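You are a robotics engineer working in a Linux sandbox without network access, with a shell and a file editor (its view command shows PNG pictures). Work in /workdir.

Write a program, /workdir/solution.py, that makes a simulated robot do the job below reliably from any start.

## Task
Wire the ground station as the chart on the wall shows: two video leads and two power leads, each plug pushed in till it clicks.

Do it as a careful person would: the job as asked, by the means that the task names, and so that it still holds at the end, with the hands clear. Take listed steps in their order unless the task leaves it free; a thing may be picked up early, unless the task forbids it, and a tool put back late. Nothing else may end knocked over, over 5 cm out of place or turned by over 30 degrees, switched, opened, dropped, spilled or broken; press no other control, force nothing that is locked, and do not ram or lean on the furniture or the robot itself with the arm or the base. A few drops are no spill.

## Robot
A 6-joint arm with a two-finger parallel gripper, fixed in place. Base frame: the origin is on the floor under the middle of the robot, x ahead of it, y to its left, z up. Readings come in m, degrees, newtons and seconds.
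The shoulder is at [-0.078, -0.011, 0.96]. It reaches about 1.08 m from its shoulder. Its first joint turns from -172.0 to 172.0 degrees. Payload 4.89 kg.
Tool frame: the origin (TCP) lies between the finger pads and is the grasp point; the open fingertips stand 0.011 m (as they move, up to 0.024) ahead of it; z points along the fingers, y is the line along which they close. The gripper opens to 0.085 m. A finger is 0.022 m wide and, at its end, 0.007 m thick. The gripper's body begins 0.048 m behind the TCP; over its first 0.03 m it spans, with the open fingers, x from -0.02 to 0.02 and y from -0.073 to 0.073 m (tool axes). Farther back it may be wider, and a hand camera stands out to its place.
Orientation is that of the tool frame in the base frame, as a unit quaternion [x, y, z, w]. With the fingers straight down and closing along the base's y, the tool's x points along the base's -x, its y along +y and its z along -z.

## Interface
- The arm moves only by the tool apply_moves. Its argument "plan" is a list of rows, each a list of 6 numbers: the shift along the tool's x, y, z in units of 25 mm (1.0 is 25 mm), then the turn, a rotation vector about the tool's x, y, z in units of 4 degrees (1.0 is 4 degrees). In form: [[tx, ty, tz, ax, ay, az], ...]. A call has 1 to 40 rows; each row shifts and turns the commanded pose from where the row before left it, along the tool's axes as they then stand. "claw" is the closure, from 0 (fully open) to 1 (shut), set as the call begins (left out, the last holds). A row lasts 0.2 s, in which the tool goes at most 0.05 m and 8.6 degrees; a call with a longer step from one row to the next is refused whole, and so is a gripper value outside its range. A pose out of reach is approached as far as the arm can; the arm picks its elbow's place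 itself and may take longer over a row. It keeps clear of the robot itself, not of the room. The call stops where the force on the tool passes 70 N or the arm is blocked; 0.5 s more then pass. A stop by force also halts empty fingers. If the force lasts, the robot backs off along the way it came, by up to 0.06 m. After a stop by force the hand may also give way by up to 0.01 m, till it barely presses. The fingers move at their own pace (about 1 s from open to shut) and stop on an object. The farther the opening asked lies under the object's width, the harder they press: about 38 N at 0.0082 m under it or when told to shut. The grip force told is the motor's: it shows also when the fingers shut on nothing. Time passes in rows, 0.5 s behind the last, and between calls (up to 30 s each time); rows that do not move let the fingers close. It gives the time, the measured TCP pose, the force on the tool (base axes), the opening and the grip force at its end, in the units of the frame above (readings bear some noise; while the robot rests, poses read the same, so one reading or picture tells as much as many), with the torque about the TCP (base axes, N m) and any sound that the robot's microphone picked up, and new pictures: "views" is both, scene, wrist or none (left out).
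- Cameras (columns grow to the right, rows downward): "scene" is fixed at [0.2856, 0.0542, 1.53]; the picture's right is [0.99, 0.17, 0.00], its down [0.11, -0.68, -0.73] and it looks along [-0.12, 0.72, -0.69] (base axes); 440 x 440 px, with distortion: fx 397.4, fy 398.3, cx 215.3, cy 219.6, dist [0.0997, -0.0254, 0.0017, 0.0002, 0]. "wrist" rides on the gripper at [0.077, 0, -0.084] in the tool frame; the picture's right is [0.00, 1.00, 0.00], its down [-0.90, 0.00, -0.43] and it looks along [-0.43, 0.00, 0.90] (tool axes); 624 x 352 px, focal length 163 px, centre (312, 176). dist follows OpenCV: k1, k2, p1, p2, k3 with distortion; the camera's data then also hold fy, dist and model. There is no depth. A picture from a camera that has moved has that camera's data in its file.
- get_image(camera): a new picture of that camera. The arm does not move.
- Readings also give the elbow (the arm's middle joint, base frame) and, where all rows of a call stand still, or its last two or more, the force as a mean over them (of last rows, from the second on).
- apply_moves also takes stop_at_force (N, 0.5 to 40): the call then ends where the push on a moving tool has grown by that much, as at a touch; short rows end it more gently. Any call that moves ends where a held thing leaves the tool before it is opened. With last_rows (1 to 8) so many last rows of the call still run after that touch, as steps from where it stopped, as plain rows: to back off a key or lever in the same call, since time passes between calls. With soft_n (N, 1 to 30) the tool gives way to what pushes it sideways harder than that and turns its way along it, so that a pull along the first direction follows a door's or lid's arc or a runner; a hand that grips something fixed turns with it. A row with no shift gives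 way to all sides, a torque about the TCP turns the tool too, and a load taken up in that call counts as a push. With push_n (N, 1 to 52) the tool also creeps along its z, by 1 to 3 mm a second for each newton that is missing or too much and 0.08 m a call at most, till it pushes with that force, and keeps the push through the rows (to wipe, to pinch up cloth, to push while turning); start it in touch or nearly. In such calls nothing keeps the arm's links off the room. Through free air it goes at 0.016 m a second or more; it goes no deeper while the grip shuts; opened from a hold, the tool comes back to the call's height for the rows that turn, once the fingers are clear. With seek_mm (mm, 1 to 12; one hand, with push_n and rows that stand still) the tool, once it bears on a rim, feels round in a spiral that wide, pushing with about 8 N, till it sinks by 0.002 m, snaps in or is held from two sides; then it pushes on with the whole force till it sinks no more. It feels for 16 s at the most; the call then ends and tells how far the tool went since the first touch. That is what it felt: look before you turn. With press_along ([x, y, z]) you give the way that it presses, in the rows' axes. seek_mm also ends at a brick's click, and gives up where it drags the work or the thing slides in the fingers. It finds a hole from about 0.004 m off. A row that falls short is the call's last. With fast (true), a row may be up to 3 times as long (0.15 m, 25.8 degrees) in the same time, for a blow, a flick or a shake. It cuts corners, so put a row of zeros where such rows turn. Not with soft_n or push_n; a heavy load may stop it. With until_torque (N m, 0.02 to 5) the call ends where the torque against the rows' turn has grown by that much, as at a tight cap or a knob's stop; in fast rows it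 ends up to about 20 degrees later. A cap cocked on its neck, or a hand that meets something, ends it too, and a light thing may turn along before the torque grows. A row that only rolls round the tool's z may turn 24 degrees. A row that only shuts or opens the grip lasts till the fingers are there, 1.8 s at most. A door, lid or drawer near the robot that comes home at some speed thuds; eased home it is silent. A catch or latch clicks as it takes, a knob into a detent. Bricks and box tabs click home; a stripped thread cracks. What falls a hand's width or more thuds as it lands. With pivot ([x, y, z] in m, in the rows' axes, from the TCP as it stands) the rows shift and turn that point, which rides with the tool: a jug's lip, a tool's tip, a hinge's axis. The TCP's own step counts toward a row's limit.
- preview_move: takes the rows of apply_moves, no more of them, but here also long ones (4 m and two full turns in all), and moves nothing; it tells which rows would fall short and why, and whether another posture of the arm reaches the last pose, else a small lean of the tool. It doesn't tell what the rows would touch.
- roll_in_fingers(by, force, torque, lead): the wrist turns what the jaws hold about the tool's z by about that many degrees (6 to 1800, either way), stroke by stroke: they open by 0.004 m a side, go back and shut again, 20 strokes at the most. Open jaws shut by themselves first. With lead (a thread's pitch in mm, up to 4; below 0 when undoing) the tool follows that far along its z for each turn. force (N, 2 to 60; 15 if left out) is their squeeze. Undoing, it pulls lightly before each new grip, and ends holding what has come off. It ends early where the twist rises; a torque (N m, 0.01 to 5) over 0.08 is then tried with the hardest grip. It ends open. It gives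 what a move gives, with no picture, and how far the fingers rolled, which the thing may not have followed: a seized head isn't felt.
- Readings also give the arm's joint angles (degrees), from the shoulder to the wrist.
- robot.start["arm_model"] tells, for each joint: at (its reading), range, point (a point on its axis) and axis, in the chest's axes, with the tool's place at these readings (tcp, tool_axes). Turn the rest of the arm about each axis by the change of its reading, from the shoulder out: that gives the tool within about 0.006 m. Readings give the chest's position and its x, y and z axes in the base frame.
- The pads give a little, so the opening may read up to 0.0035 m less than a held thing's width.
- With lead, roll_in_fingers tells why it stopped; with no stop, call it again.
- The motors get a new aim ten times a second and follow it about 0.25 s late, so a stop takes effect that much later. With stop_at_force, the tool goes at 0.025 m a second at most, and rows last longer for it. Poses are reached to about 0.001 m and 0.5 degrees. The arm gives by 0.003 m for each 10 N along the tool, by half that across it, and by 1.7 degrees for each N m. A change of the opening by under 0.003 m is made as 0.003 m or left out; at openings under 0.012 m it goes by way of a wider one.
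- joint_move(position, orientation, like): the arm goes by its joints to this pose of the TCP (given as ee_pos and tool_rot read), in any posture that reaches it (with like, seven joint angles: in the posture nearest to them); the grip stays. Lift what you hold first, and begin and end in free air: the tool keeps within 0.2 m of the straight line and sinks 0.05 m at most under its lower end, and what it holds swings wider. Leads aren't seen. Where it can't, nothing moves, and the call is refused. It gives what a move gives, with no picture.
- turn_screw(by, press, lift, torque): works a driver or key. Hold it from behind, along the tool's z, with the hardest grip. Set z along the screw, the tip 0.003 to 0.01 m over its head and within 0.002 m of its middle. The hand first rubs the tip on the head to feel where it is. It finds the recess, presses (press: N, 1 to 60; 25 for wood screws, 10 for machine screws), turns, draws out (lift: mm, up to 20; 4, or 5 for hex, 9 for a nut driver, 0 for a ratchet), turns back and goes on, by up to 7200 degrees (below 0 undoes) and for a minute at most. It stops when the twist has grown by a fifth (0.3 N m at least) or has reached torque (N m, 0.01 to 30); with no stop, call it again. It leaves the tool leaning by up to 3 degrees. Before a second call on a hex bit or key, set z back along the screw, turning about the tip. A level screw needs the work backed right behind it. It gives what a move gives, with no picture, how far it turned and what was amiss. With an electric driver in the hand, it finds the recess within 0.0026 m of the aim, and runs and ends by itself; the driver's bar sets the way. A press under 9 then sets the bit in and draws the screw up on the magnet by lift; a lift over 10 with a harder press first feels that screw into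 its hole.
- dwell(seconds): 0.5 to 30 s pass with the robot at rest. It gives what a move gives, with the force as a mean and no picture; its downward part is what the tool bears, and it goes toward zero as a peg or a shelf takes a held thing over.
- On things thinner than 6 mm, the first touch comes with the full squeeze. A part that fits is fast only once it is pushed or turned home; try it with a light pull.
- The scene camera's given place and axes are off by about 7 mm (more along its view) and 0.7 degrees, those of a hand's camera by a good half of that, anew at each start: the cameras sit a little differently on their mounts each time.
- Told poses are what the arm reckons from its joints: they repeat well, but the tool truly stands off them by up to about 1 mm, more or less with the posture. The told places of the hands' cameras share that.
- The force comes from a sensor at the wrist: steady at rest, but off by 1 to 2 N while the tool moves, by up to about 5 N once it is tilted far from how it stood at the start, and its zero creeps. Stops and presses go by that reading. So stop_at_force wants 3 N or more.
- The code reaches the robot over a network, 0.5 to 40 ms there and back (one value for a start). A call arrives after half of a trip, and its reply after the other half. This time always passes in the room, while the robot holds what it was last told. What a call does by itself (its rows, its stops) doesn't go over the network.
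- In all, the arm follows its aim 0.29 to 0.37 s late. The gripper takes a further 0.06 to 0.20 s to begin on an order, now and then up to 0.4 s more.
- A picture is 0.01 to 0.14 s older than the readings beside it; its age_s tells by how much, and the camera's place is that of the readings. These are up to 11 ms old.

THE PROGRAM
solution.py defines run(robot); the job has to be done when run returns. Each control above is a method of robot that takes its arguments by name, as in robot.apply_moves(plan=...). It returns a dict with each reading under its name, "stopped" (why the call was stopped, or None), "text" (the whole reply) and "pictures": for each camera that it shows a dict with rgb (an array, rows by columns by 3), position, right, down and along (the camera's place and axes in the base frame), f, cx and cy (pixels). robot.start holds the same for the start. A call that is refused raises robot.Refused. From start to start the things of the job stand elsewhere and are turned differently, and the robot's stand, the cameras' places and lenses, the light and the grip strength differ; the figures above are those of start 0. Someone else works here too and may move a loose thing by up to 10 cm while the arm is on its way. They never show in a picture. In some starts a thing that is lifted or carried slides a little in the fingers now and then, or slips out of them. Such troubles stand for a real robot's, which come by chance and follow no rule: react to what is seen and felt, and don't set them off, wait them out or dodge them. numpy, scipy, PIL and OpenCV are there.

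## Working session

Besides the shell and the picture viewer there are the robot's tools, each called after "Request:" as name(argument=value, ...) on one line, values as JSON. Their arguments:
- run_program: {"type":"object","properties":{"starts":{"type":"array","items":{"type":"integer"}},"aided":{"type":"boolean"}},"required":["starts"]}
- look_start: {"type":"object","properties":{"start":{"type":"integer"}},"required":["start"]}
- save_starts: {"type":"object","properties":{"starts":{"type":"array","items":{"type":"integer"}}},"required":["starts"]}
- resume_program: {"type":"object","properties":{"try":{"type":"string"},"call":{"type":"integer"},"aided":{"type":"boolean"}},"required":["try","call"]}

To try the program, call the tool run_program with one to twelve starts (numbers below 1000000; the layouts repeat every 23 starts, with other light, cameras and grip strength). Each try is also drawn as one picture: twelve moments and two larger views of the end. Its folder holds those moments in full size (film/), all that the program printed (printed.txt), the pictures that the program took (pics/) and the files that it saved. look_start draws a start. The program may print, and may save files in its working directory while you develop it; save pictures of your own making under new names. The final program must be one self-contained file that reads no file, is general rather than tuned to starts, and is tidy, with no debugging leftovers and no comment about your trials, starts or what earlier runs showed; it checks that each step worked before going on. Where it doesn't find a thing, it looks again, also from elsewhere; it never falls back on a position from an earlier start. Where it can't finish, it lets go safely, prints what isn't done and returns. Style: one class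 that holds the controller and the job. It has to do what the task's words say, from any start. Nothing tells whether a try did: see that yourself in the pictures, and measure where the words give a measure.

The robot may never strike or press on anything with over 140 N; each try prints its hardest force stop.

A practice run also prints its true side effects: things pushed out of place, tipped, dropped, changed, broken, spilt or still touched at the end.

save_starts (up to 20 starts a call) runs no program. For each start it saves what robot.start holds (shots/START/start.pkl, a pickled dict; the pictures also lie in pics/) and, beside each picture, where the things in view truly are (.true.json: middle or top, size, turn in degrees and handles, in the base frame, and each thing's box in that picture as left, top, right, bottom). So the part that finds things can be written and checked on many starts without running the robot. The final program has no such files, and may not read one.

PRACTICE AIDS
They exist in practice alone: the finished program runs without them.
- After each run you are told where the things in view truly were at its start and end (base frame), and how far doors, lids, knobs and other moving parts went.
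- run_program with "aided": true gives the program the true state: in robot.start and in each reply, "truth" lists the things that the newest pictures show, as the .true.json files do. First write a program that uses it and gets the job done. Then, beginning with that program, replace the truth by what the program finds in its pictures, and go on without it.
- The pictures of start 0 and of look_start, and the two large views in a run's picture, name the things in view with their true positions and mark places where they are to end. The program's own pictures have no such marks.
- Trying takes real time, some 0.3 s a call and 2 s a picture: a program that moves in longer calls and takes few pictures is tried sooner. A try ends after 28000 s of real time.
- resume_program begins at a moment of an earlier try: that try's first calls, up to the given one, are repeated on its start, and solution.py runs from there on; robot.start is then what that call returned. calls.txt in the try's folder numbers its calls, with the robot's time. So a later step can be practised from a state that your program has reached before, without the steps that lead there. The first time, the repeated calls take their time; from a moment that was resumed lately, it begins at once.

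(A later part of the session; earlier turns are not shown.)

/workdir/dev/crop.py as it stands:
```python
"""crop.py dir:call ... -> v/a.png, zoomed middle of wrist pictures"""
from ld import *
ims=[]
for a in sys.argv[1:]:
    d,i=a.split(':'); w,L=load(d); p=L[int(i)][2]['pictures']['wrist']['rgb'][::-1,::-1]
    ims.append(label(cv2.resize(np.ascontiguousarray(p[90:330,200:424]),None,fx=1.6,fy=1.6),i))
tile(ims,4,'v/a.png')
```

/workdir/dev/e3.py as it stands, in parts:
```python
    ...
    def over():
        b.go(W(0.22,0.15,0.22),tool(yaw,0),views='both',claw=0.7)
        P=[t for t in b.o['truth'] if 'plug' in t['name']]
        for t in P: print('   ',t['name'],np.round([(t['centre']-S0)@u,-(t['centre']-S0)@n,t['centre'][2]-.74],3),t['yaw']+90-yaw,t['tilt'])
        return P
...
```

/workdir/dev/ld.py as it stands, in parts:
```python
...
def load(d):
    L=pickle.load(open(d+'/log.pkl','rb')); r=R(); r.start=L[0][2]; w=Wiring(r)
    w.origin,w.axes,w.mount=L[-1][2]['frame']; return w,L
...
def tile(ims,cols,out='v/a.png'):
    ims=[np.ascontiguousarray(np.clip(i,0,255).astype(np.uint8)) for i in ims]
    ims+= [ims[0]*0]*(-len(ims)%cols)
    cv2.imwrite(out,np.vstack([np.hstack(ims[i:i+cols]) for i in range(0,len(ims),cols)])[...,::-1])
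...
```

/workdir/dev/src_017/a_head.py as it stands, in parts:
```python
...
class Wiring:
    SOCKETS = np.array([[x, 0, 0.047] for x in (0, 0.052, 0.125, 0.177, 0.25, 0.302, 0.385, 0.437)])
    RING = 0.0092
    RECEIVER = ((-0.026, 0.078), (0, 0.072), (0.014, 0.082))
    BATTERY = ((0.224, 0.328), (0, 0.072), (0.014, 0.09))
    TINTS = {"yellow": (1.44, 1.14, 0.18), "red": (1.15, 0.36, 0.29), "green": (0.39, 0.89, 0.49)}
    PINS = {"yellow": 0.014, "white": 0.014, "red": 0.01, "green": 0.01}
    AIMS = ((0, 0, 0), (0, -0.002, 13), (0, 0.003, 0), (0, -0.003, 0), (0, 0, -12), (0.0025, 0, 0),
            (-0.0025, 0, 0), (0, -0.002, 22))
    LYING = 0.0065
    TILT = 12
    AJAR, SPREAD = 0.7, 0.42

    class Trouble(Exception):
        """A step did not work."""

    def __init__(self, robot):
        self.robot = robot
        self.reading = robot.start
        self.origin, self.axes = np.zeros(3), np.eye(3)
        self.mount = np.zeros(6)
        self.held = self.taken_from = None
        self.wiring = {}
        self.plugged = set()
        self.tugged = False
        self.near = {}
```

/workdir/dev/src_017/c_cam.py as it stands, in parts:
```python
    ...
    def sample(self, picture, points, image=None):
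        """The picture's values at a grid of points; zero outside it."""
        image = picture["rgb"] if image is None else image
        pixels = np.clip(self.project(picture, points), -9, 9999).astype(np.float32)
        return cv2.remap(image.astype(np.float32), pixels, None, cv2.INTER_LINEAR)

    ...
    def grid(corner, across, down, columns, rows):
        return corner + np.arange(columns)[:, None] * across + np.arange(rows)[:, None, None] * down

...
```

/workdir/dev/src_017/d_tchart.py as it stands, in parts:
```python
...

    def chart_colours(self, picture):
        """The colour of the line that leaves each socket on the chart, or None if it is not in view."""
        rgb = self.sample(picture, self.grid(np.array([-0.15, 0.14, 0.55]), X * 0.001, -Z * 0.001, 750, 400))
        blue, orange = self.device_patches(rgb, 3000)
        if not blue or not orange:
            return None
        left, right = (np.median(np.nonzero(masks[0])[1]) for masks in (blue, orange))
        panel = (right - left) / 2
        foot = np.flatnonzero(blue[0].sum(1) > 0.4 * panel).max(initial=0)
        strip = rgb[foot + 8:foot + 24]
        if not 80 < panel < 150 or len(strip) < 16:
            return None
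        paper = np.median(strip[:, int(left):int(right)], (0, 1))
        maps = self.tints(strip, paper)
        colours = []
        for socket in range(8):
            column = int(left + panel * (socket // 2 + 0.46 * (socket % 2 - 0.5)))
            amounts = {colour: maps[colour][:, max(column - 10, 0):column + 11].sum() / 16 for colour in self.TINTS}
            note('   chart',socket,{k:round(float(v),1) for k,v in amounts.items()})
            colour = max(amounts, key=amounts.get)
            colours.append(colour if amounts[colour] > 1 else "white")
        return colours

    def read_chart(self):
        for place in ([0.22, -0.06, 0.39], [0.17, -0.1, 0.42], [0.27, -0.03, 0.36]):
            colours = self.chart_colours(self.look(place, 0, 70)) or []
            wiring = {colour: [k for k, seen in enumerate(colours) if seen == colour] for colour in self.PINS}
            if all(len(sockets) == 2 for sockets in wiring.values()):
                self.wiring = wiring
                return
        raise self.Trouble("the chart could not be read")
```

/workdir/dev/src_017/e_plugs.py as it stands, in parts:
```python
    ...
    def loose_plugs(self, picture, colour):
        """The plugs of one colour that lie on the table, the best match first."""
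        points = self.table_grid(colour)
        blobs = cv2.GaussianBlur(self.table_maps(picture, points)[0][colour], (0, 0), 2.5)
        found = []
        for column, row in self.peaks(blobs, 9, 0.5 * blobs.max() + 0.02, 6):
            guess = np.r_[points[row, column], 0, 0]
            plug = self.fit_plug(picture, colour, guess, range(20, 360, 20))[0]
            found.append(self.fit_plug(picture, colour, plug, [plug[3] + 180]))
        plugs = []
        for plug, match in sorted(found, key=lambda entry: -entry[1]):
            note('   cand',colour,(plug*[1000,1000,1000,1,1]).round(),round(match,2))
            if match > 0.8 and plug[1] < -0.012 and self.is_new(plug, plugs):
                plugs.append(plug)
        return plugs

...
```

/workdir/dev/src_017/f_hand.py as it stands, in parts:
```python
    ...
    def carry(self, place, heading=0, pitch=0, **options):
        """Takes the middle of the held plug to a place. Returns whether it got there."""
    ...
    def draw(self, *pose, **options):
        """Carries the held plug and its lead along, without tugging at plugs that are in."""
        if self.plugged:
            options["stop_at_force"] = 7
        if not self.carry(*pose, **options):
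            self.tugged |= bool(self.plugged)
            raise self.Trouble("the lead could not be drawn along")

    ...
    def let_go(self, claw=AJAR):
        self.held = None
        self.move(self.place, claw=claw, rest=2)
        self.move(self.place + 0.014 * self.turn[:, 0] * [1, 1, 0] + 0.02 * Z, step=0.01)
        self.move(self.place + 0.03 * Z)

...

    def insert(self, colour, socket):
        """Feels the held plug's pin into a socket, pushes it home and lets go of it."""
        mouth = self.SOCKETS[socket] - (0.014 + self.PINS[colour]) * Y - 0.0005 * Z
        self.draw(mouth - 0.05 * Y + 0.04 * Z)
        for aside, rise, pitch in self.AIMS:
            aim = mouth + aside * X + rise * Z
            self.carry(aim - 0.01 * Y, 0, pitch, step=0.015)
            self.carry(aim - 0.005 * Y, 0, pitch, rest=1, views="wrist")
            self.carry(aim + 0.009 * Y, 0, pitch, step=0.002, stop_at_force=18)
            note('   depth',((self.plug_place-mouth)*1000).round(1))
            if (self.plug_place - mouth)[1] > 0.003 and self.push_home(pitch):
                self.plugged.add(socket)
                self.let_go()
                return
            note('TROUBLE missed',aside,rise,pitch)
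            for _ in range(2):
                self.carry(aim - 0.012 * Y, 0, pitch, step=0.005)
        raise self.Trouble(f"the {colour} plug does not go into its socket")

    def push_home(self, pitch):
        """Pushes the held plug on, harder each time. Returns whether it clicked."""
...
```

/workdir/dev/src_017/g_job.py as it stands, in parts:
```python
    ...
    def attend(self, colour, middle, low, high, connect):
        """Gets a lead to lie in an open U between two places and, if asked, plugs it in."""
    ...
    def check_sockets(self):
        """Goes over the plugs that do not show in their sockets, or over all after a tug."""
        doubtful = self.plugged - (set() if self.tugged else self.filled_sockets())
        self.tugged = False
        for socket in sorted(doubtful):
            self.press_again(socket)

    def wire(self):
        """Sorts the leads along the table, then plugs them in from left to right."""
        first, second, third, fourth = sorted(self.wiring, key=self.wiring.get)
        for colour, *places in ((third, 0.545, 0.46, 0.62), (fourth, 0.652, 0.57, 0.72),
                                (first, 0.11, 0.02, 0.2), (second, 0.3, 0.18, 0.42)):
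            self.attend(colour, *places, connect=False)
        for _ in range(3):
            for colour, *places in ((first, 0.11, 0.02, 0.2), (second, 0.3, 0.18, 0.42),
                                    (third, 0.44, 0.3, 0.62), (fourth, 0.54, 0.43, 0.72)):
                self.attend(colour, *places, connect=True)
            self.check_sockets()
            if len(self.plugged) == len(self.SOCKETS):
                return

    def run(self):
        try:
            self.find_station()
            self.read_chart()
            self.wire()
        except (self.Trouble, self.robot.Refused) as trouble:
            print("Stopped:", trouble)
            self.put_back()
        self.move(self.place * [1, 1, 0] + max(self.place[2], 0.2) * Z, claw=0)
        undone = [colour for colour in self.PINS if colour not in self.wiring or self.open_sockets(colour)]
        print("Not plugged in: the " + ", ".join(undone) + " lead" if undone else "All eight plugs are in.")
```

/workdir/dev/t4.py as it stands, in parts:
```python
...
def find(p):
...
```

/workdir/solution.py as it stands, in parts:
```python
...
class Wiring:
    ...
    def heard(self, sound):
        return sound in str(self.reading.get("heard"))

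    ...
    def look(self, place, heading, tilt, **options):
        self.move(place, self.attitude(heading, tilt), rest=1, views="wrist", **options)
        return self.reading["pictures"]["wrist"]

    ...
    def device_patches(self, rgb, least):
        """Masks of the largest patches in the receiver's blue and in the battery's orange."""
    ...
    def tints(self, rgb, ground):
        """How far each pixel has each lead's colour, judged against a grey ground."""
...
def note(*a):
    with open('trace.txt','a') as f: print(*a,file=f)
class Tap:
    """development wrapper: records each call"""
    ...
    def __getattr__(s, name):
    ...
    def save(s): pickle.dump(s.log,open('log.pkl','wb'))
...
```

```bash
cd /workdir && cat > dev/ed.py <<'E'
def sub(f,a,b):
    f='/workdir/src/'+f; s=open(f).read(); assert s.count(a)==1,(f,a,s.count(a)); open(f,'w').write(s.replace(a,b))
def method(f,name,new):
    f='/workdir/src/'+f; s=open(f).read(); i=s.index('    def %s('%name); j=s.find('\n    def ',i+5); k=s.find('\n    @',i+5); m=s.find('\n    # ----',i+5)
    j=min([x for x in (j,k,m) if x>0],default=len(s))
    open(f,'w').write(s[:i]+new.lstrip('\n')+s[j:])
E
cd dev && python3 - <<'E'
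from ed import *
sub('a_head.py','''    AIMS = ((0, 0, 0), (0, -0.002, 13), (0, 0.003, 0), (0, -0.003, 0), (0, 0, -12), (0.0025, 0, 0),
            (-0.0025, 0, 0), (0, -0.002, 22))
''','')
sub('e_plugs.py','plug[1] < -0.012','-0.3 < plug[1] < -0.012')
method('f_hand.py','insert','''
    def insert(self, colour, socket):
        """Feels the held plug's pin into a socket, pushes it home and lets go of it."""
        mouth = self.SOCKETS[socket] - (0.014 + self.PINS[colour]) * Y - 0.0005 * Z
        self.draw(mouth - 0.05 * Y + 0.04 * Z)
        for aside, rise in ((0, 0), (0, 3), (0, -3), (2, 0), (-2, 0), (0, 6), (0, -6)):
            aim = mouth + np.array([aside, 0, rise]) / 1000
            self.carry(aim - 0.01 * Y, step=0.015)
            self.carry(aim - 0.005 * Y, rest=1, views="wrist")
            self.carry(aim + 0.009 * Y, step=0.002, stop_at_force=18)
            note('   depth',((self.plug_place-mouth)*1000).round(1))
            if (self.plug_place - mouth)[1] > 0.003 and self.push_home():
                self.plugged.add(socket)
                self.let_go()
                return
            note('TROUBLE missed',aside,rise)
            for _ in range(2):
                self.carry(aim - 0.012 * Y, step=0.005)
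        raise self.Trouble(f"the {colour} plug does not go into its socket")
''')
method('f_hand.py','push_home','''
    def push_home(self):
        """Pushes the held plug on, and rocks it if it wedges. Returns whether it clicked."""
        if not self.heard("snap"):
            self.carry(self.plug_place * [1, 0, 1] - 0.009 * Y, step=0.002, stop_at_force=24)
        for pitch in (-3, 0, 3, 6, 9, 12, 15, 12, 9, 6):
            if not self.heard("snap"):
                note('ROCK',pitch)
                self.carry(self.plug_place, 0, pitch, rest=4, push_n=28, press_along=(Y @ self.turn).tolist())
        return self.heard("snap")
''')
E
cd .. && cat > dev/fault.py <<'E'
class Faulty(Tap):
    """opens the fingers in the middle of some moves, to practise the recoveries"""
    def apply_moves(s,**kw):
        f=Tap.__getattr__(s,'apply_moves'); w=s.w; plan=kw['plan']
        length=np.linalg.norm(np.array(plan)[:,:3],axis=1).sum()*0.025
        rate=s.rate*(4 if w.plugged or length<0.02 else 0.4)
        if w.held is not None and s.left>0 and kw.get('claw') is None and len(plan)>1 and s.rng.random()<rate*(0.015+length):
            s.left-=1; k=int(s.rng.integers(1,len(plan)))
            o=f(**{**kw,'plan':plan[:k]})
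            if o['stopped'] or o.get('heard'): return o
            note('FAULT drop at',(((np.array(o['ee_pos'])-w.origin)@w.axes)*1000).round(),'plugged',len(w.plugged))
            f(plan=[[0]*6]*3,claw=0.7)
            return f(**{**kw,'plan':[[0]*6]+plan[k:],'claw':1})
        return f(**kw)
def run(robot):
    t=Faulty(robot); w=Wiring(t); t.w=w
    t.rng=np.random.default_rng(int(robot.start['pictures']['scene']['rgb'].sum())+SEED); t.left=4; t.rate=0.35
    try: w.run()
    finally: t.save()
SEED=1
E
sh dev/build.sh dev/fault.py; python3 -c "import ast;ast.parse(open('solution.py').read())"
```

```text
(no output)
```

Request:
run_program(starts=[0,4,6,10,19,22], aided=true)

```text
start 0: the program ran to its end; ended at 679 s after 312 calls; force stops 0; side effects: none; picture: runs/026_start0/film.png
truly, at the start (base frame, m): yellow video lead middle [0.272, 0.506, 0.743]; yellow video plug middle [0.332, 0.609, 0.746], turned -41.0 degrees; yellow video plug middle [0.366, 0.579, 0.746], turned -41.0 degrees; white video lead middle [0.042, 0.734, 0.743]; white video plug middle [0.15, 0.783, 0.746], turned -77.0 degrees; white video plug middle [0.16, 0.738, 0.746], turned -77.0 degrees; red power lead middle [0.114, 0.629, 0.743]; red power plug middle [0.222, 0.675, 0.746], turned -78.0 degrees; red power plug middle [0.231, 0.63, 0.746], turned -78.0 degrees; green power lead middle [-0.048, 0.815, 0.743]; green power plug middle [0.046, 0.883, 0.746], turned -66.0 degrees; green power plug middle [0.065, 0.841, 0.746], turned -66.0 degrees
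truly, at the end (base frame, m): yellow video lead middle [0.082, 0.76, 0.763]; yellow video plug middle [0.117, 0.882, 0.786], turned -45.0 degrees; yellow video plug middle [0.206, 0.794, 0.786], turned -45.0 degrees; white video lead middle [0.249, 0.613, 0.762]; white video plug middle [0.243, 0.757, 0.786], turned -45.0 degrees; white video plug middle [0.389, 0.61, 0.786], turned -45.0 degrees; red power lead middle [0.153, 0.702, 0.765]; red power plug middle [0.153, 0.844, 0.786], turned -45.0 degrees; red power plug middle [0.292, 0.704, 0.787], turned -45.0 degrees; green power lead middle [0.301, 0.543, 0.763]; green power plug middle [0.329, 0.667, 0.786], turned -45.0 degrees; green power plug middle [0.425, 0.572, 0.786], turned -45.0 degrees
truly, parts that move: brown carton left top flap turns from 90 (shut) to 0 (open) degrees: 0 at the start, 0 to 0 on the way, 0 at the end
All eight plugs are in.

start 4: the program ran to its end; ended at 612 s after 277 calls; force stops 0; side effects: none; picture: runs/026_start4/film.png
truly, at the start (base frame, m): yellow video lead middle [0.197, 0.5, 0.743]; yellow video plug middle [0.296, 0.565, 0.746], turned -68.0 degrees; yellow video plug middle [0.314, 0.522, 0.746], turned -68.0 degrees; white video lead middle [0.11, 0.652, 0.743]; white video plug middle [0.162, 0.759, 0.746], turned -37.0 degrees; white video plug middle [0.198, 0.732, 0.746], turned -37.0 degrees; red power lead middle [0.132, 0.566, 0.743]; red power plug middle [0.205, 0.658, 0.746], turned -50.0 degrees; red power plug middle [0.234, 0.623, 0.746], turned -50.0 degrees; green power lead middle [-0.007, 0.756, 0.743]; green power plug middle [0.091, 0.819, 0.746], turned -69.0 degrees; green power plug middle [0.108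, 0.776, 0.746], turned -69.0 degrees
truly, at the end (base frame, m): yellow video lead middle [0.085, 0.758, 0.763]; yellow video plug middle [0.117, 0.882, 0.786], turned -45.0 degrees; yellow video plug middle [0.206, 0.794, 0.786], turned -45.0 degrees; white video lead middle [0.244, 0.612, 0.763]; white video plug middle [0.243, 0.757, 0.786], turned -45.0 degrees; white video plug middle [0.39, 0.61, 0.786], turned -45.0 degrees; red power lead middle [0.151, 0.702, 0.763]; red power plug middle [0.153, 0.844, 0.786], turned -45.0 degrees; red power plug middle [0.293, 0.704, 0.786], turned -45.0 degrees; green power lead middle [0.3, 0.543, 0.763]; green power plug middle [0.329, 0.667, 0.786], turned -45.0 degrees; green power plug middle [0.425, 0.572, 0.786], turned -45.0 degrees
truly, parts that move: brown carton left top flap turns from 90 (shut) to 0 (open) degrees: 0 at the start, 0 to 0 on the way, 0 at the end
All eight plugs are in.

start 6: the program ran to its end; ended at 565 s after 281 calls; force stops 0; side effects: none; picture: runs/026_start6/film.png
truly, at the start (base frame, m): yellow video lead middle [0.352, 0.437, 0.743]; yellow video plug middle [0.426, 0.531, 0.746], turned -46.0 degrees; yellow video plug middle [0.454, 0.496, 0.746], turned -55.0 degrees; white video lead middle [0.138, 0.631, 0.743]; white video plug middle [0.237, 0.697, 0.746], turned -67.0 degrees; white video plug middle [0.254, 0.655, 0.746], turned -67.0 degrees; red power lead middle [0.302, 0.503, 0.743]; red power plug middle [0.33, 0.617, 0.746], turned -24.0 degrees; red power plug middle [0.372, 0.596, 0.746], turned -27.0 degrees; green power lead middle [0.045, 0.725, 0.743]; green power plug middle [0.13, 0.805, 0.746], turned -58.0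 degrees; green power plug middle [0.154, 0.767, 0.746], turned -58.0 degrees; address label middle [0.578, 0.125, 0.815], turned -45.0 degrees; label feeder middle [0.605, 0.152, 0.777], turned -45.0 degrees
truly, at the end (base frame, m): yellow video lead middle [0.153, 0.761, 0.762]; yellow video plug middle [0.188, 0.882, 0.786], turned -45.0 degrees; yellow video plug middle [0.276, 0.794, 0.786], turned -45.0 degrees; white video lead middle [0.314, 0.612, 0.763]; white video plug middle [0.313, 0.757, 0.786], turned -45.0 degrees; white video plug middle [0.46, 0.61, 0.786], turned -45.0 degrees; red power lead middle [0.221, 0.703, 0.764]; red power plug middle [0.223, 0.844, 0.786], turned -45.0 degrees; red power plug middle [0.363, 0.704, 0.786], turned -45.0 degrees; green power lead middle [0.371, 0.543, 0.763]; green power plug middle [0.4, 0.667, 0.786], turned -45.0 degrees; green power plug middle [0.495, 0.572, 0.786], turned -45.0 degrees
All eight plugs are in.

start 10: the program ran to its end; ended at 564 s after 259 calls; force stops 0; side effects: none; picture: runs/026_start10/film.png
truly, at the start (base frame, m): yellow video lead middle [0.248, 0.504, 0.743]; yellow video plug middle [0.289, 0.616, 0.746], turned -31.0 degrees; yellow video plug middle [0.328, 0.593, 0.746], turned -31.0 degrees; white video lead middle [0.114, 0.724, 0.743]; white video plug middle [0.189, 0.816, 0.746], turned -50.0 degrees; white video plug middle [0.219, 0.78, 0.746], turned -50.0 degrees; red power lead middle [0.124, 0.63, 0.743]; red power plug middle [0.222, 0.693, 0.746], turned -69.0 degrees; red power plug middle [0.239, 0.65, 0.746], turned -69.0 degrees; green power lead middle [0.005, 0.853, 0.743]; green power plug middle [0.109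, 0.906, 0.746], turned -74.0 degrees; green power plug middle [0.121, 0.862, 0.746], turned -74.0 degrees
truly, at the end (base frame, m): yellow video lead middle [0.082, 0.831, 0.763]; yellow video plug middle [0.117, 0.953, 0.786], turned -45.0 degrees; yellow video plug middle [0.206, 0.865, 0.786], turned -45.0 degrees; white video lead middle [0.244, 0.682, 0.763]; white video plug middle [0.243, 0.828, 0.786], turned -45.0 degrees; white video plug middle [0.39, 0.681, 0.786], turned -45.0 degrees; red power lead middle [0.15, 0.774, 0.764]; red power plug middle [0.153, 0.915, 0.786], turned -45.0 degrees; red power plug middle [0.293, 0.775, 0.786], turned -45.0 degrees; green power lead middle [0.301, 0.614, 0.763]; green power plug middle [0.329, 0.738, 0.786], turned -45.0 degrees; green power plug middle [0.425, 0.643, 0.786], turned -45.0 degrees
All eight plugs are in.

start 19: the program ran to its end; ended at 760 s after 367 calls; force stops 0; side effects: none; picture: runs/026_start19/film.png
truly, at the start (base frame, m): yellow video lead middle [0.311, 0.338, 0.743]; yellow video plug middle [0.399, 0.417, 0.746], turned -59.0 degrees; yellow video plug middle [0.423, 0.378, 0.746], turned -59.0 degrees; white video lead middle [0.081, 0.628, 0.743]; white video plug middle [0.19, 0.673, 0.746], turned -79.0 degrees; white video plug middle [0.199, 0.628, 0.746], turned -79.0 degrees; red power lead middle [0.158, 0.479, 0.743]; red power plug middle [0.263, 0.53, 0.746], turned -76.0 degrees; red power plug middle [0.275, 0.485, 0.746], turned -76.0 degrees; green power lead middle [-0.01, 0.679, 0.743]; green power plug middle [0.079, 0.754, 0.746], turned -61.0 degrees; green power plug middle [0.101, 0.714, 0.746], turned -61.0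 degrees
truly, at the end (base frame, m): yellow video lead middle [0.128, 0.649, 0.771]; yellow video plug middle [0.153, 0.776, 0.786], turned -45.0 degrees; yellow video plug middle [0.241, 0.688, 0.786], turned -45.0 degrees; white video lead middle [0.28, 0.505, 0.763]; white video plug middle [0.278, 0.651, 0.786], turned -45.0 degrees; white video plug middle [0.425, 0.504, 0.786], turned -45.0 degrees; red power lead middle [0.182, 0.601, 0.767]; red power plug middle [0.188, 0.738, 0.787], turned -45.0 degrees; red power plug middle [0.328, 0.598, 0.786], turned -45.0 degrees; green power lead middle [0.336, 0.437, 0.762]; green power plug middle [0.365, 0.561, 0.786], turned -45.0 degrees; green power plug middle [0.46, 0.466, 0.786], turned -45.0 degrees; label feeder middle [0.569, 0.046, 0.777], turned -45.0 degrees
truly, parts that move: brown carton left top flap turns from 90 (shut) to 0 (open) degrees: 0 at the start, 0 to 0 on the way, 0 at the end
All eight plugs are in.

start 22: the program ran to its end; ended at 567 s after 279 calls; force stops 0; side effects: none; picture: runs/026_start22/film.png
truly, at the start (base frame, m): yellow video lead middle [0.33, 0.427, 0.743]; yellow video plug middle [0.434, 0.485, 0.746], turned -72.0 degrees; yellow video plug middle [0.449, 0.441, 0.746], turned -72.0 degrees; white video lead middle [0.227, 0.549, 0.744]; white video plug middle [0.289, 0.648, 0.746], turned -44.0 degrees; white video plug middle [0.326, 0.619, 0.747], turned -44.0 degrees; red power lead middle [0.294, 0.54, 0.744]; red power plug middle [0.397, 0.596, 0.746], turned -72.0 degrees; red power plug middle [0.411, 0.552, 0.746], turned -72.0 degrees; green power lead middle [0.164, 0.591, 0.744]; green power plug middle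 [0.168, 0.705, 0.746], turned -7.0 degrees; green power plug middle [0.211, 0.697, 0.746], turned -19.0 degrees
truly, at the end (base frame, m): yellow video lead middle [0.188, 0.725, 0.762]; yellow video plug middle [0.223, 0.847, 0.786], turned -45.0 degrees; yellow video plug middle [0.312, 0.759, 0.786], turned -45.0 degrees; white video lead middle [0.349, 0.577, 0.763]; white video plug middle [0.349, 0.722, 0.786], turned -45.0 degrees; white video plug middle [0.496, 0.575, 0.786], turned -45.0 degrees; red power lead middle [0.256, 0.668, 0.764]; red power plug middle [0.259, 0.809, 0.786], turned -45.0 degrees; red power plug middle [0.399, 0.669, 0.786], turned -45.0 degrees; green power lead middle [0.407, 0.508, 0.763]; green power plug middle [0.435, 0.632, 0.786], turned -45.0 degrees; green power plug middle [0.531, 0.536, 0.786], turned -45.0 degrees
All eight plugs are in.
```

```bash
cd /workdir && cp -r src dev/src_026; cat > dev/sum.sh <<'E'
for r in "$@"; do echo "== ${r##*/}: $(grep -E "TROUBLE|SHORT|CABLE|FAULT|PRESS|ROCK| pop" $r/trace.txt | sed -E 's/TROUBLE the plug slipped out of the fingers/slip/; s/FAULT drop at/DROP/; s/plugged /n/; s/CABLE.*/CABLE/; s/^ *#([0-9]+).* pop.*/POP@\1/; s/TROUBLE //; s/ +/ /g; s/\.( |\])/\1/g' | tr '\n' ';')"; done
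E
sh dev/sum.sh runs/026_*
```

```text
== 026_start0: DROP [ 557 -125 258] n0;slip;the white plug was not gripped;the white plug is not where it was;CABLE;DROP [125 -65 87] n1;slip;DROP [249 -71 97] n3;slip;CABLE;DROP [255 -88 102] n3;slip;ROCK -3;ROCK 0;ROCK 3;
== 026_start10: DROP [ 511 -113 75] n0;slip;DROP [ 256 -127 40] n2;slip;DROP [619 -93 40] n6;slip;DROP [321 -81 105] n6;slip;the green plug is not where it was;CABLE;
== 026_start19: DROP [ 250 -113 41] n2;slip;DROP [106 -91 96] n2;slip;DROP [129 -95 93] n2;slip;CABLE;the red plug is not where it was;DROP [ 286 -131 53] n2;slip;the red plug is not where it was;CABLE;the red plug is not where it was;PRESS 0 True;PRESS 1 True;PRESS 2 True;PRESS 3 True;PRESS 4 True;PRESS 5 True;PRESS 6 True;PRESS 7 True;
== 026_start22: DROP [ -0 -34 66] n0;slip;DROP [125 -65 86] n1;slip;DROP [286 -73 41] n2;slip;DROP [558 -90 75] n6;slip;
== 026_start4: DROP [ 394 -125 558] n0;slip;DROP [ 90 -96 54] n0;slip;DROP [ 220 -114 40] n2;slip;DROP [217 -87 102] n4;slip;
== 026_start6: DROP [ 447 -159 265] n0;slip;blocked 6.5;blocked 6.0;DROP [ 0 -64 88] n0;slip;DROP [125 -55 77] n1;slip;DROP [124 -25 66] n1;ROCK -3;
```

```bash
cd /workdir && python3 - <<'E'
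import glob,re,ast
lo={};hi={}
for f in glob.glob('runs/01[4-7]_*/trace.txt')+glob.glob('runs/026_*/trace.txt'):
    L=[l for l in open(f) if l.startswith('   chart')]
    if len(L)!=8: print(f,len(L))
    for l in L[-8:]:
        s=int(l.split()[1]); d=ast.literal_eval(l[l.index('{'):]); t=['yellow','red','yellow','white','red','green','white','green'][s]
        if t!='white': lo.setdefault(s,[]).append(d[t])
        hi.setdefault(s,[]).append(max(v for k,v in d.items() if k!=t))
print({s:(min(v),max(v)) for s,v in lo.items()}); print({s:max(v) for s,v in hi.items()}, len(hi[0]))
E
cd dev && python3 - <<'E'
from ld import *
import os; os.chdir('/workdir')
w,L=load('runs/017_start103')
for n,k,o in L:
    p=o.get('pictures',{}).get('wrist')
    if p is not None and 'ee_pos' in o and o['ee_pos'][2]>1.1 and n!='start':
        rgb=w.sample(p,w.grid(np.array([-0.15,0.14,0.55]),X*0.001,-Z*0.001,750,450)); tile([rgb],1); break
E
```

```text
{0: (2.5, 3.1), 1: (2.4, 3.2), 2: (2.0, 3.1), 4: (1.9, 3.1), 5: (1.5, 2.8), 7: (1.5, 2.4)}
{0: 0.1, 1: 0.1, 2: 0.4, 3: 0.3, 4: 0.0, 5: 0.0, 6: 0.2, 7: 0.0} 40
```

View /workdir/v/a.png

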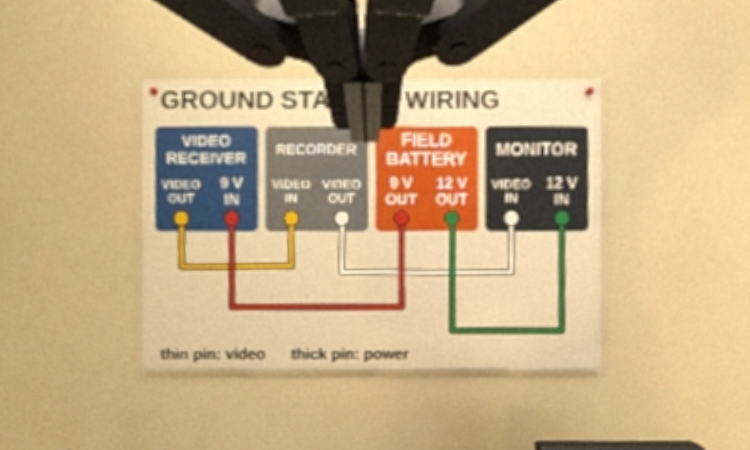

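```bash
cd /workdir/dev && python3 - <<'E'
from ed import *
method('d_tchart.py','chart_colours','''
    def chart_lines(self, picture):
        """How much of each colour leaves each socket on the chart; nothing if it is not in view."""
        rgb = self.sample(picture, self.grid(np.array([-0.15, 0.14, 0.55]), X * 0.001, -Z * 0.001, 750, 400))
        blue, orange = self.device_patches(rgb, 3000)
        if not blue or not orange:
            return {}
        left, right = (np.median(np.nonzero(masks[0])[1]) for masks in (blue, orange))
        panel = (right - left) / 2
        foot = np.flatnonzero(blue[0].sum(1) > 0.4 * panel).max(initial=0)
        strip = rgb[foot + 8:foot + 24]
        if not 80 < panel < 150 or len(strip) < 16:
            return {}
        maps = self.tints(strip, np.median(strip[:, int(left):int(right)], (0, 1)))
        columns = [left + panel * (socket // 2 + 0.46 * (socket % 2 - 0.5)) for socket in range(8)]
        windows = np.abs(np.arange(750)[:, None] - columns) < 10.5
        return {colour: maps[colour].mean(0) @ windows for colour in self.TINTS}
''')
method('d_tchart.py','read_chart','''
    def read_chart(self):
        """Finds the two sockets of each lead. White, hard to tell from paper, has those left over."""
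        for place in ([0.22, -0.06, 0.39], [0.17, -0.1, 0.42], [0.27, -0.03, 0.36]):
            wiring = {}
            for colour, amounts in self.chart_lines(self.look(place, 0, 70)).items():
                note('   chart',colour,amounts.round(1))
                third, *ends = np.argsort(amounts)[-3:].tolist()
                if amounts[ends[0]] > 2 * amounts[third] + 0.4:
                    wiring[colour] = sorted(ends)
            wiring["white"] = sorted(set(range(8)).difference(*wiring.values()))
            if len(wiring["white"]) == 2:
                self.wiring = wiring
                return
        raise self.Trouble("the chart could not be read")
''')
method('g_job.py','wire','''
    def wire(self):
        """Sorts the leads along the table, then plugs in the video leads and the power leads."""
        first, second, third, fourth = sorted(self.wiring, key=lambda colour: (-self.PINS[colour], self.wiring[colour]))
        for colour, *places in ((third, 0.545, 0.46, 0.62), (second, 0.3, 0.2, 0.4),
                                (fourth, 0.652, 0.57, 0.72), (first, 0.11, 0.02, 0.2)):
            self.attend(colour, *places, connect=False)
        for _ in range(3):
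            for colour, *places in ((first, 0.11, 0.02, 0.2), (second, 0.3, 0.18, 0.44),
                                    (third, 0.5, 0.43, 0.62), (fourth, 0.54, 0.43, 0.72)):
                self.attend(colour, *places, connect=True)
            self.check_sockets()
            if len(self.plugged) == len(self.SOCKETS):
                return
''')
sub('g_job.py','max(self.place[2], 0.2)','max(self.place[2], 0.25)')
E
cd .. && sh dev/build.sh dev/r.py; python3 -c "import ast;ast.parse(open('solution.py').read())"
```

```text
(no output)
```

Request:
run_program(starts=[1,8,10,13], aided=true)

```text
start 1: the program ran to its end; ended at 483 s after 224 calls; force stops 0; side effects: none; picture: runs/027_start1/film.png
truly, at the start (base frame, m): yellow video lead middle [0.246, 0.452, 0.744]; yellow video plug middle [0.358, 0.496, 0.746], turned -80.0 degrees; yellow video plug middle [0.363, 0.45, 0.746], turned -79.0 degrees; white video lead middle [0.146, 0.588, 0.743]; white video plug middle [0.166, 0.705, 0.746], turned -21.0 degrees; white video plug middle [0.209, 0.689, 0.746], turned -21.0 degrees; red power lead middle [0.178, 0.455, 0.743]; red power plug middle [0.19, 0.573, 0.746], turned -17.0 degrees; red power plug middle [0.232, 0.556, 0.747], turned -17.0 degrees; green power lead middle [0.044, 0.646, 0.743]; green power plug middle [0.079, 0.757, 0.746], turned -29.0 degrees; green power plug middle [0.119, 0.735, 0.746], turned -29.0 degrees; address label middle [0.542, 0.09, 0.815], turned -45.0 degrees; label feeder middle [0.569, 0.117, 0.777], turned -45.0 degrees; wheel box middle [0.459, 0.013, 0.755], turned -40.0 degrees
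truly, at the end (base frame, m): yellow video lead middle [0.117, 0.726, 0.761]; yellow video plug middle [0.153, 0.847, 0.786], turned -45.0 degrees; yellow video plug middle [0.241, 0.759, 0.786], turned -45.0 degrees; white video lead middle [0.277, 0.579, 0.763]; white video plug middle [0.278, 0.722, 0.786], turned -45.0 degrees; white video plug middle [0.425, 0.575, 0.786], turned -45.0 degrees; red power lead middle [0.186, 0.666, 0.764]; red power plug middle [0.188, 0.809, 0.786], turned -45.0 degrees; red power plug middle [0.328, 0.669, 0.786], turned -45.0 degrees; green power lead middle [0.335, 0.508, 0.763]; green power plug middle [0.365, 0.632, 0.786], turned -45.0 degrees; green power plug middle [0.46, 0.536, 0.786], turned -45.0 degrees
All eight plugs are in.

start 8: the program ran to its end; ended at 482 s after 226 calls; force stops 0; side effects: none; picture: runs/027_start8/film.png
truly, at the start (base frame, m): yellow video lead middle [0.23, 0.346, 0.744]; yellow video plug middle [0.312, 0.432, 0.746], turned -53.0 degrees; yellow video plug middle [0.339, 0.394, 0.746], turned -57.0 degrees; white video lead middle [0.056, 0.623, 0.743]; white video plug middle [0.15, 0.695, 0.746], turned -64.0 degrees; white video plug middle [0.17, 0.654, 0.746], turned -64.0 degrees; red power lead middle [0.199, 0.413, 0.743]; red power plug middle [0.197, 0.53, 0.746], turned -11.0 degrees; red power plug middle [0.242, 0.521, 0.746], turned -11.0 degrees; green power lead middle [-0.018, 0.662, 0.743]; green power plug middle [0.041, 0.762, 0.746], turned -42.0 degrees; green power plug middle [0.076, 0.731, 0.746], turned -42.0 degrees
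truly, at the end (base frame, m): yellow video lead middle [0.082, 0.691, 0.761]; yellow video plug middle [0.117, 0.812, 0.786], turned -45.0 degrees; yellow video plug middle [0.206, 0.723, 0.786], turned -45.0 degrees; white video lead middle [0.242, 0.543, 0.761]; white video plug middle [0.242, 0.686, 0.786], turned -45.0 degrees; white video plug middle [0.389, 0.54, 0.786], turned -46.0 degrees; red power lead middle [0.15, 0.631, 0.764]; red power plug middle [0.153, 0.773, 0.786], turned -45.0 degrees; red power plug middle [0.293, 0.633, 0.786], turned -45.0 degrees; green power lead middle [0.3, 0.473, 0.763]; green power plug middle [0.329, 0.597, 0.786], turned -45.0 degrees; green power plug middle [0.425, 0.501, 0.786], turned -45.0 degrees
All eight plugs are in.

start 10: the program ran to its end; ended at 471 s after 224 calls; force stops 0; side effects: none; picture: runs/027_start10/film.png
truly, at the start (base frame, m): yellow video lead middle [0.248, 0.504, 0.743]; yellow video plug middle [0.289, 0.616, 0.746], turned -31.0 degrees; yellow video plug middle [0.328, 0.593, 0.746], turned -31.0 degrees; white video lead middle [0.114, 0.724, 0.743]; white video plug middle [0.189, 0.816, 0.746], turned -50.0 degrees; white video plug middle [0.219, 0.78, 0.746], turned -50.0 degrees; red power lead middle [0.124, 0.63, 0.743]; red power plug middle [0.222, 0.693, 0.746], turned -69.0 degrees; red power plug middle [0.239, 0.65, 0.746], turned -69.0 degrees; green power lead middle [0.005, 0.853, 0.743]; green power plug middle [0.109, 0.906, 0.746], turned -74.0 degrees; green power plug middle [0.121, 0.862, 0.746], turned -74.0 degrees
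truly, at the end (base frame, m): yellow video lead middle [0.082, 0.831, 0.763]; yellow video plug middle [0.117, 0.953, 0.786], turned -45.0 degrees; yellow video plug middle [0.206, 0.865, 0.786], turned -45.0 degrees; white video lead middle [0.241, 0.685, 0.763]; white video plug middle [0.243, 0.828, 0.786], turned -45.0 degrees; white video plug middle [0.39, 0.681, 0.786], turned -45.0 degrees; red power lead middle [0.151, 0.772, 0.765]; red power plug middle [0.153, 0.915, 0.786], turned -45.0 degrees; red power plug middle [0.292, 0.775, 0.786], turned -45.0 degrees; green power lead middle [0.3, 0.614, 0.763]; green power plug middle [0.329, 0.738, 0.786], turned -45.0 degrees; green power plug middle [0.425, 0.643, 0.786], turned -45.0 degrees
All eight plugs are in.

start 13: the program ran to its end; ended at 479 s after 224 calls; force stops 0; side effects: none; picture: runs/027_start13/film.png
truly, at the start (base frame, m): yellow video lead middle [0.412, 0.453, 0.743]; yellow video plug middle [0.473, 0.555, 0.746], turned -42.0 degrees; yellow video plug middle [0.507, 0.524, 0.746], turned -42.0 degrees; white video lead middle [0.258, 0.588, 0.744]; white video plug middle [0.261, 0.7, 0.746], turned -17.0 degrees; white video plug middle [0.31, 0.701, 0.746], turned -20.0 degrees; red power lead middle [0.293, 0.558, 0.744]; red power plug middle [0.378, 0.639, 0.746], turned -56.0 degrees; red power plug middle [0.402, 0.599, 0.746], turned -58.0 degrees; green power lead middle [0.126, 0.673, 0.743]; green power plug middle [0.192, 0.768, 0.746], turned -46.0 degrees; green power plug middle [0.224, 0.735, 0.746], turned -46.0 degrees
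truly, at the end (base frame, m): yellow video lead middle [0.224, 0.76, 0.762]; yellow video plug middle [0.259, 0.882, 0.786], turned -45.0 degrees; yellow video plug middle [0.347, 0.794, 0.786], turned -45.0 degrees; white video lead middle [0.382, 0.615, 0.763]; white video plug middle [0.384, 0.757, 0.786], turned -45.0 degrees; white video plug middle [0.531, 0.61, 0.786], turned -45.0 degrees; red power lead middle [0.292, 0.702, 0.764]; red power plug middle [0.294, 0.844, 0.786], turned -45.0 degrees; red power plug middle [0.434, 0.704, 0.786], turned -45.0 degrees; green power lead middle [0.442, 0.544, 0.763]; green power plug middle [0.471, 0.667, 0.786], turned -45.0 degrees; green power plug middle [0.566, 0.572, 0.786], turned -45.0 degrees
All eight plugs are in.
```

```bash
cd /workdir && sh dev/sum.sh runs/027_*; cat > dev/sq.sh <<'E'
for r in "$@"; do grep SURVEY $r/trace.txt | sed -E 's/array//g; s/[ ()]//g; s/\.//g; s/SURVEY//; s/(y|w|r|g)[a-z]+/\1/; s/\]\]/ /; s/\[\[//; s/\],\[/|/g' | tr -d '\n'; echo; done
E
sh dev/sq.sh runs/027_*; cat dev/sv.py; python3 dev/sv.py runs/027_start1 runs/027_start8
```

```text
== 027_start1: 
== 027_start10: 
== 027_start13: 
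== 027_start8: ROCK -3;ROCK 0;
r220,-179,28|262,-161,27 r562,-90,-6|511,-85,-1 w152,-85,24|109,-104,26 w309,-99,-0|265,-86,-0 g55,-115,17|10,-128,19 g618,-85,-1|662,-91,-5 y416,-139,-78|387,-110,-76 y119,-81,3|75,-87,-1 y119,-81,4|75,-86,-1 y119,-80,-8 w291,-106,-24|260,-87,-21 w291,-106,-24 r562,-90,-6|511,-85,-0 r373,-121,-83 g618,-85,-1|662,-92,-4 g610,-100,-75 
r258,-122,-23|300,-140,-24 r555,-99,-1|512,-85,-1 w193,-63,-5|147,-59,-3 w309,-98,-3|267,-85,0 g66,-73,-28|25,-50,-26 g619,-87,-1|663,-93,-3 y361,-131,14|406,-120,13 y77,-84,-1|139,-96,-16 y139,-96,-16|77,-85,-1 y140,-95,-21 w310,-98,-3|267,-85,1 w310,-95,-21 r512,-86,-1|555,-99,-1 r374,-124,-84 g619,-87,-1|663,-93,-3 g611,-100,-76 
r256,-100,-11|302,-111,-14 r511,-85,0|555,-97,1 w138,-136,84|166,-89,86 w266,-86,2|311,-101,-1 g78,-141,1|32,-140,1 g619,-86,-1|663,-92,-3 y430,-91,1|384,-94,2 y139,-95,-14|75,-86,-1 y139,-95,-14|75,-85,-1 y139,-94,-19 w311,-101,-1|266,-86,1 w311,-97,-23 r511,-86,-0|555,-97,1 r373,-120,-81 g619,-86,-1|663,-93,-3 g612,-99,-75 
r256,-155,34|295,-129,32 r556,-95,4|512,-85,1 w147,-88,-16|103,-72,-15 w310,-99,-3|265,-86,1 g-20,-101,6|26,-98,5 g619,-86,-0|669,-91,-4 y453,-153,-14|407,-146,-8 y139,-90,-15|76,-84,-1 y139,-90,-14|76,-84,-1 y140,-89,-16 w265,-86,1|309,-99,-2 w311,-96,-24 r556,-95,4|512,-84,1 r372,-118,-82 g619,-86,-1|669,-91,-4 g612,-101,-75 
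"""montage of the survey pictures of tries: sv.py dir [dir...] -> v/a.png"""
from ld import *
ims=[]; cols=5
for d in sys.argv[1:]:
    w,L=load(d); n0=len(ims)
    for i,(n,k,o) in enumerate(L):
        if 'wrist' in o.get('pictures',{}) and 'ee_pos' in o and i>9 and o['gripper_width']>0.02:
            p=(np.array(o['ee_pos'])-w.origin)@w.axes; Rm=Rotation.from_quat(o['tool_rot']).as_matrix()
            if p[2]>0.18 and abs(Rm[2,2])>0.99 and abs(p[1]+0.13)<0.005:
                ims.append(label(w.sample(o['pictures']['wrist'],w.grid(np.array([-0.12,0.04,0.005]),X*.0022,-Y*.0022,390,170)),d.split('/')[1]+' #%d'%i))
    if ims: ims+=[ims[0]*0]*(-len(ims)%cols)
tile(ims[:45],cols,'v/a.png')
if len(ims)>45: tile(ims[45:90],cols,'v/b.png')
print(len(ims))
40
```

View /workdir/v/a.png

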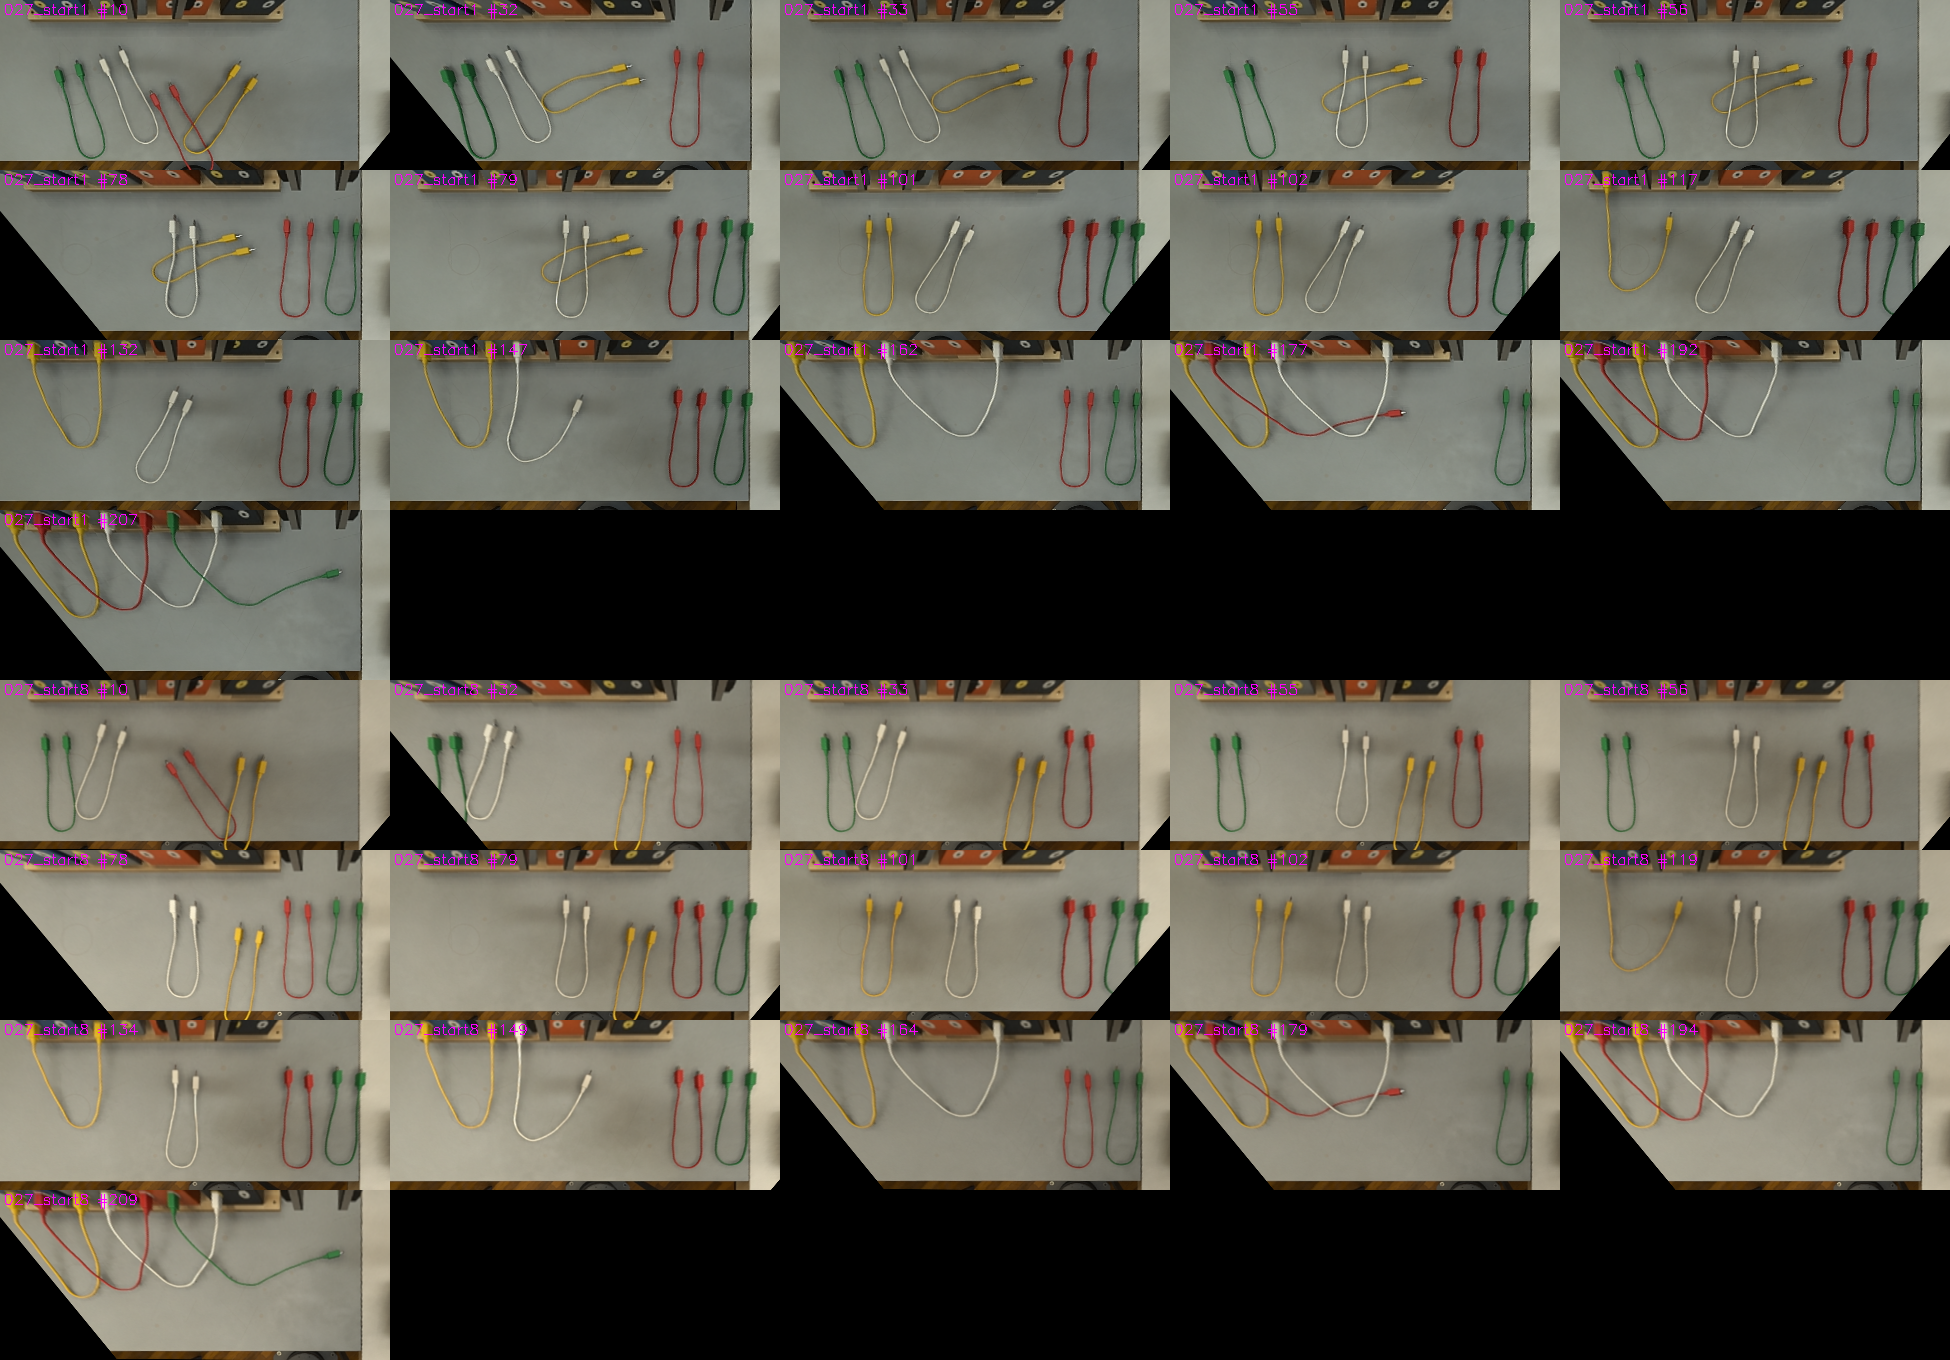

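```bash
cd /workdir && grep -A6 -E "^SURVEY red \[array\(\[ ?37" runs/027_start1/trace.txt | cut -c1-140; for s in 1 8 10 13; do grep -E "truth red" runs/027_start$s/trace.txt | tail -1 | cut -c1-140; done; python3 dev/crop.py runs/027_start1:179 runs/027_start8:181 runs/027_start10:179 runs/027_start13:179
```

```text
SURVEY red [array([ 373., -121.,  -83.])]
  #178 apply t=383 p=[ 366.9 -122.   116.5] hd=-83.0 tilt=12.3 F=[-0.4 -0.4 -0.2] w=25.6 {'claw': 0.7} 11  
  #179 apply t=384 p=[ 366.6 -121.4   76.9] hd=-82.8 tilt=12.1 F=[ 0.  -0.7 -0.9] w=25.6 {'views': 'wrist'} 2  
   close red [ 378.3 -121.3    6.5  -83.7    0. ] 0.98
  #180 apply t=386 p=[ 371.  -122.2   47.8] hd=-83.8 tilt=12.1 F=[-0.2 -0.8 -0.8] w=25.6 {'stop_at_force': 6} 4  
  #181 apply t=388 p=[ 371.4 -122.5   26.3] hd=-83.8 tilt=12.1 F=[-0.2 -0.4 -0.3] w=25.6 {'stop_at_force': 6} 5  
  #182 apply t=390 p=[ 371.3 -122.5   26.4] hd=-83.8 tilt=12.1 F=[-0.4 -0.5 -0.1] w=12.8 {'claw': 1} 3  
      truth red power plug [250.  -30.8  47.1] inhand [-1.  -0.3 20.6] held [-2.8  0.  20.9] -45.0 90 [0.78, 0.794]
      truth red power plug [250.9 -30.3  47.3] inhand [-1.4 -0.5 21.7] held [-2.5 -0.  22.7] -45.0 90 [0.78, 0.793]
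      truth red power plug [249.8 -31.1  46.1] inhand [-1.1  0.4 22.1] held [-2.5 -0.  21.9] -45.0 89 [0.78, 0.793]
      truth red power plug [250.3 -32.7  45.6] inhand [ 0.7 -0.2 21.2] held [-2.5 -0.  21.2] -45.0 90 [0.779, 0.793]
```

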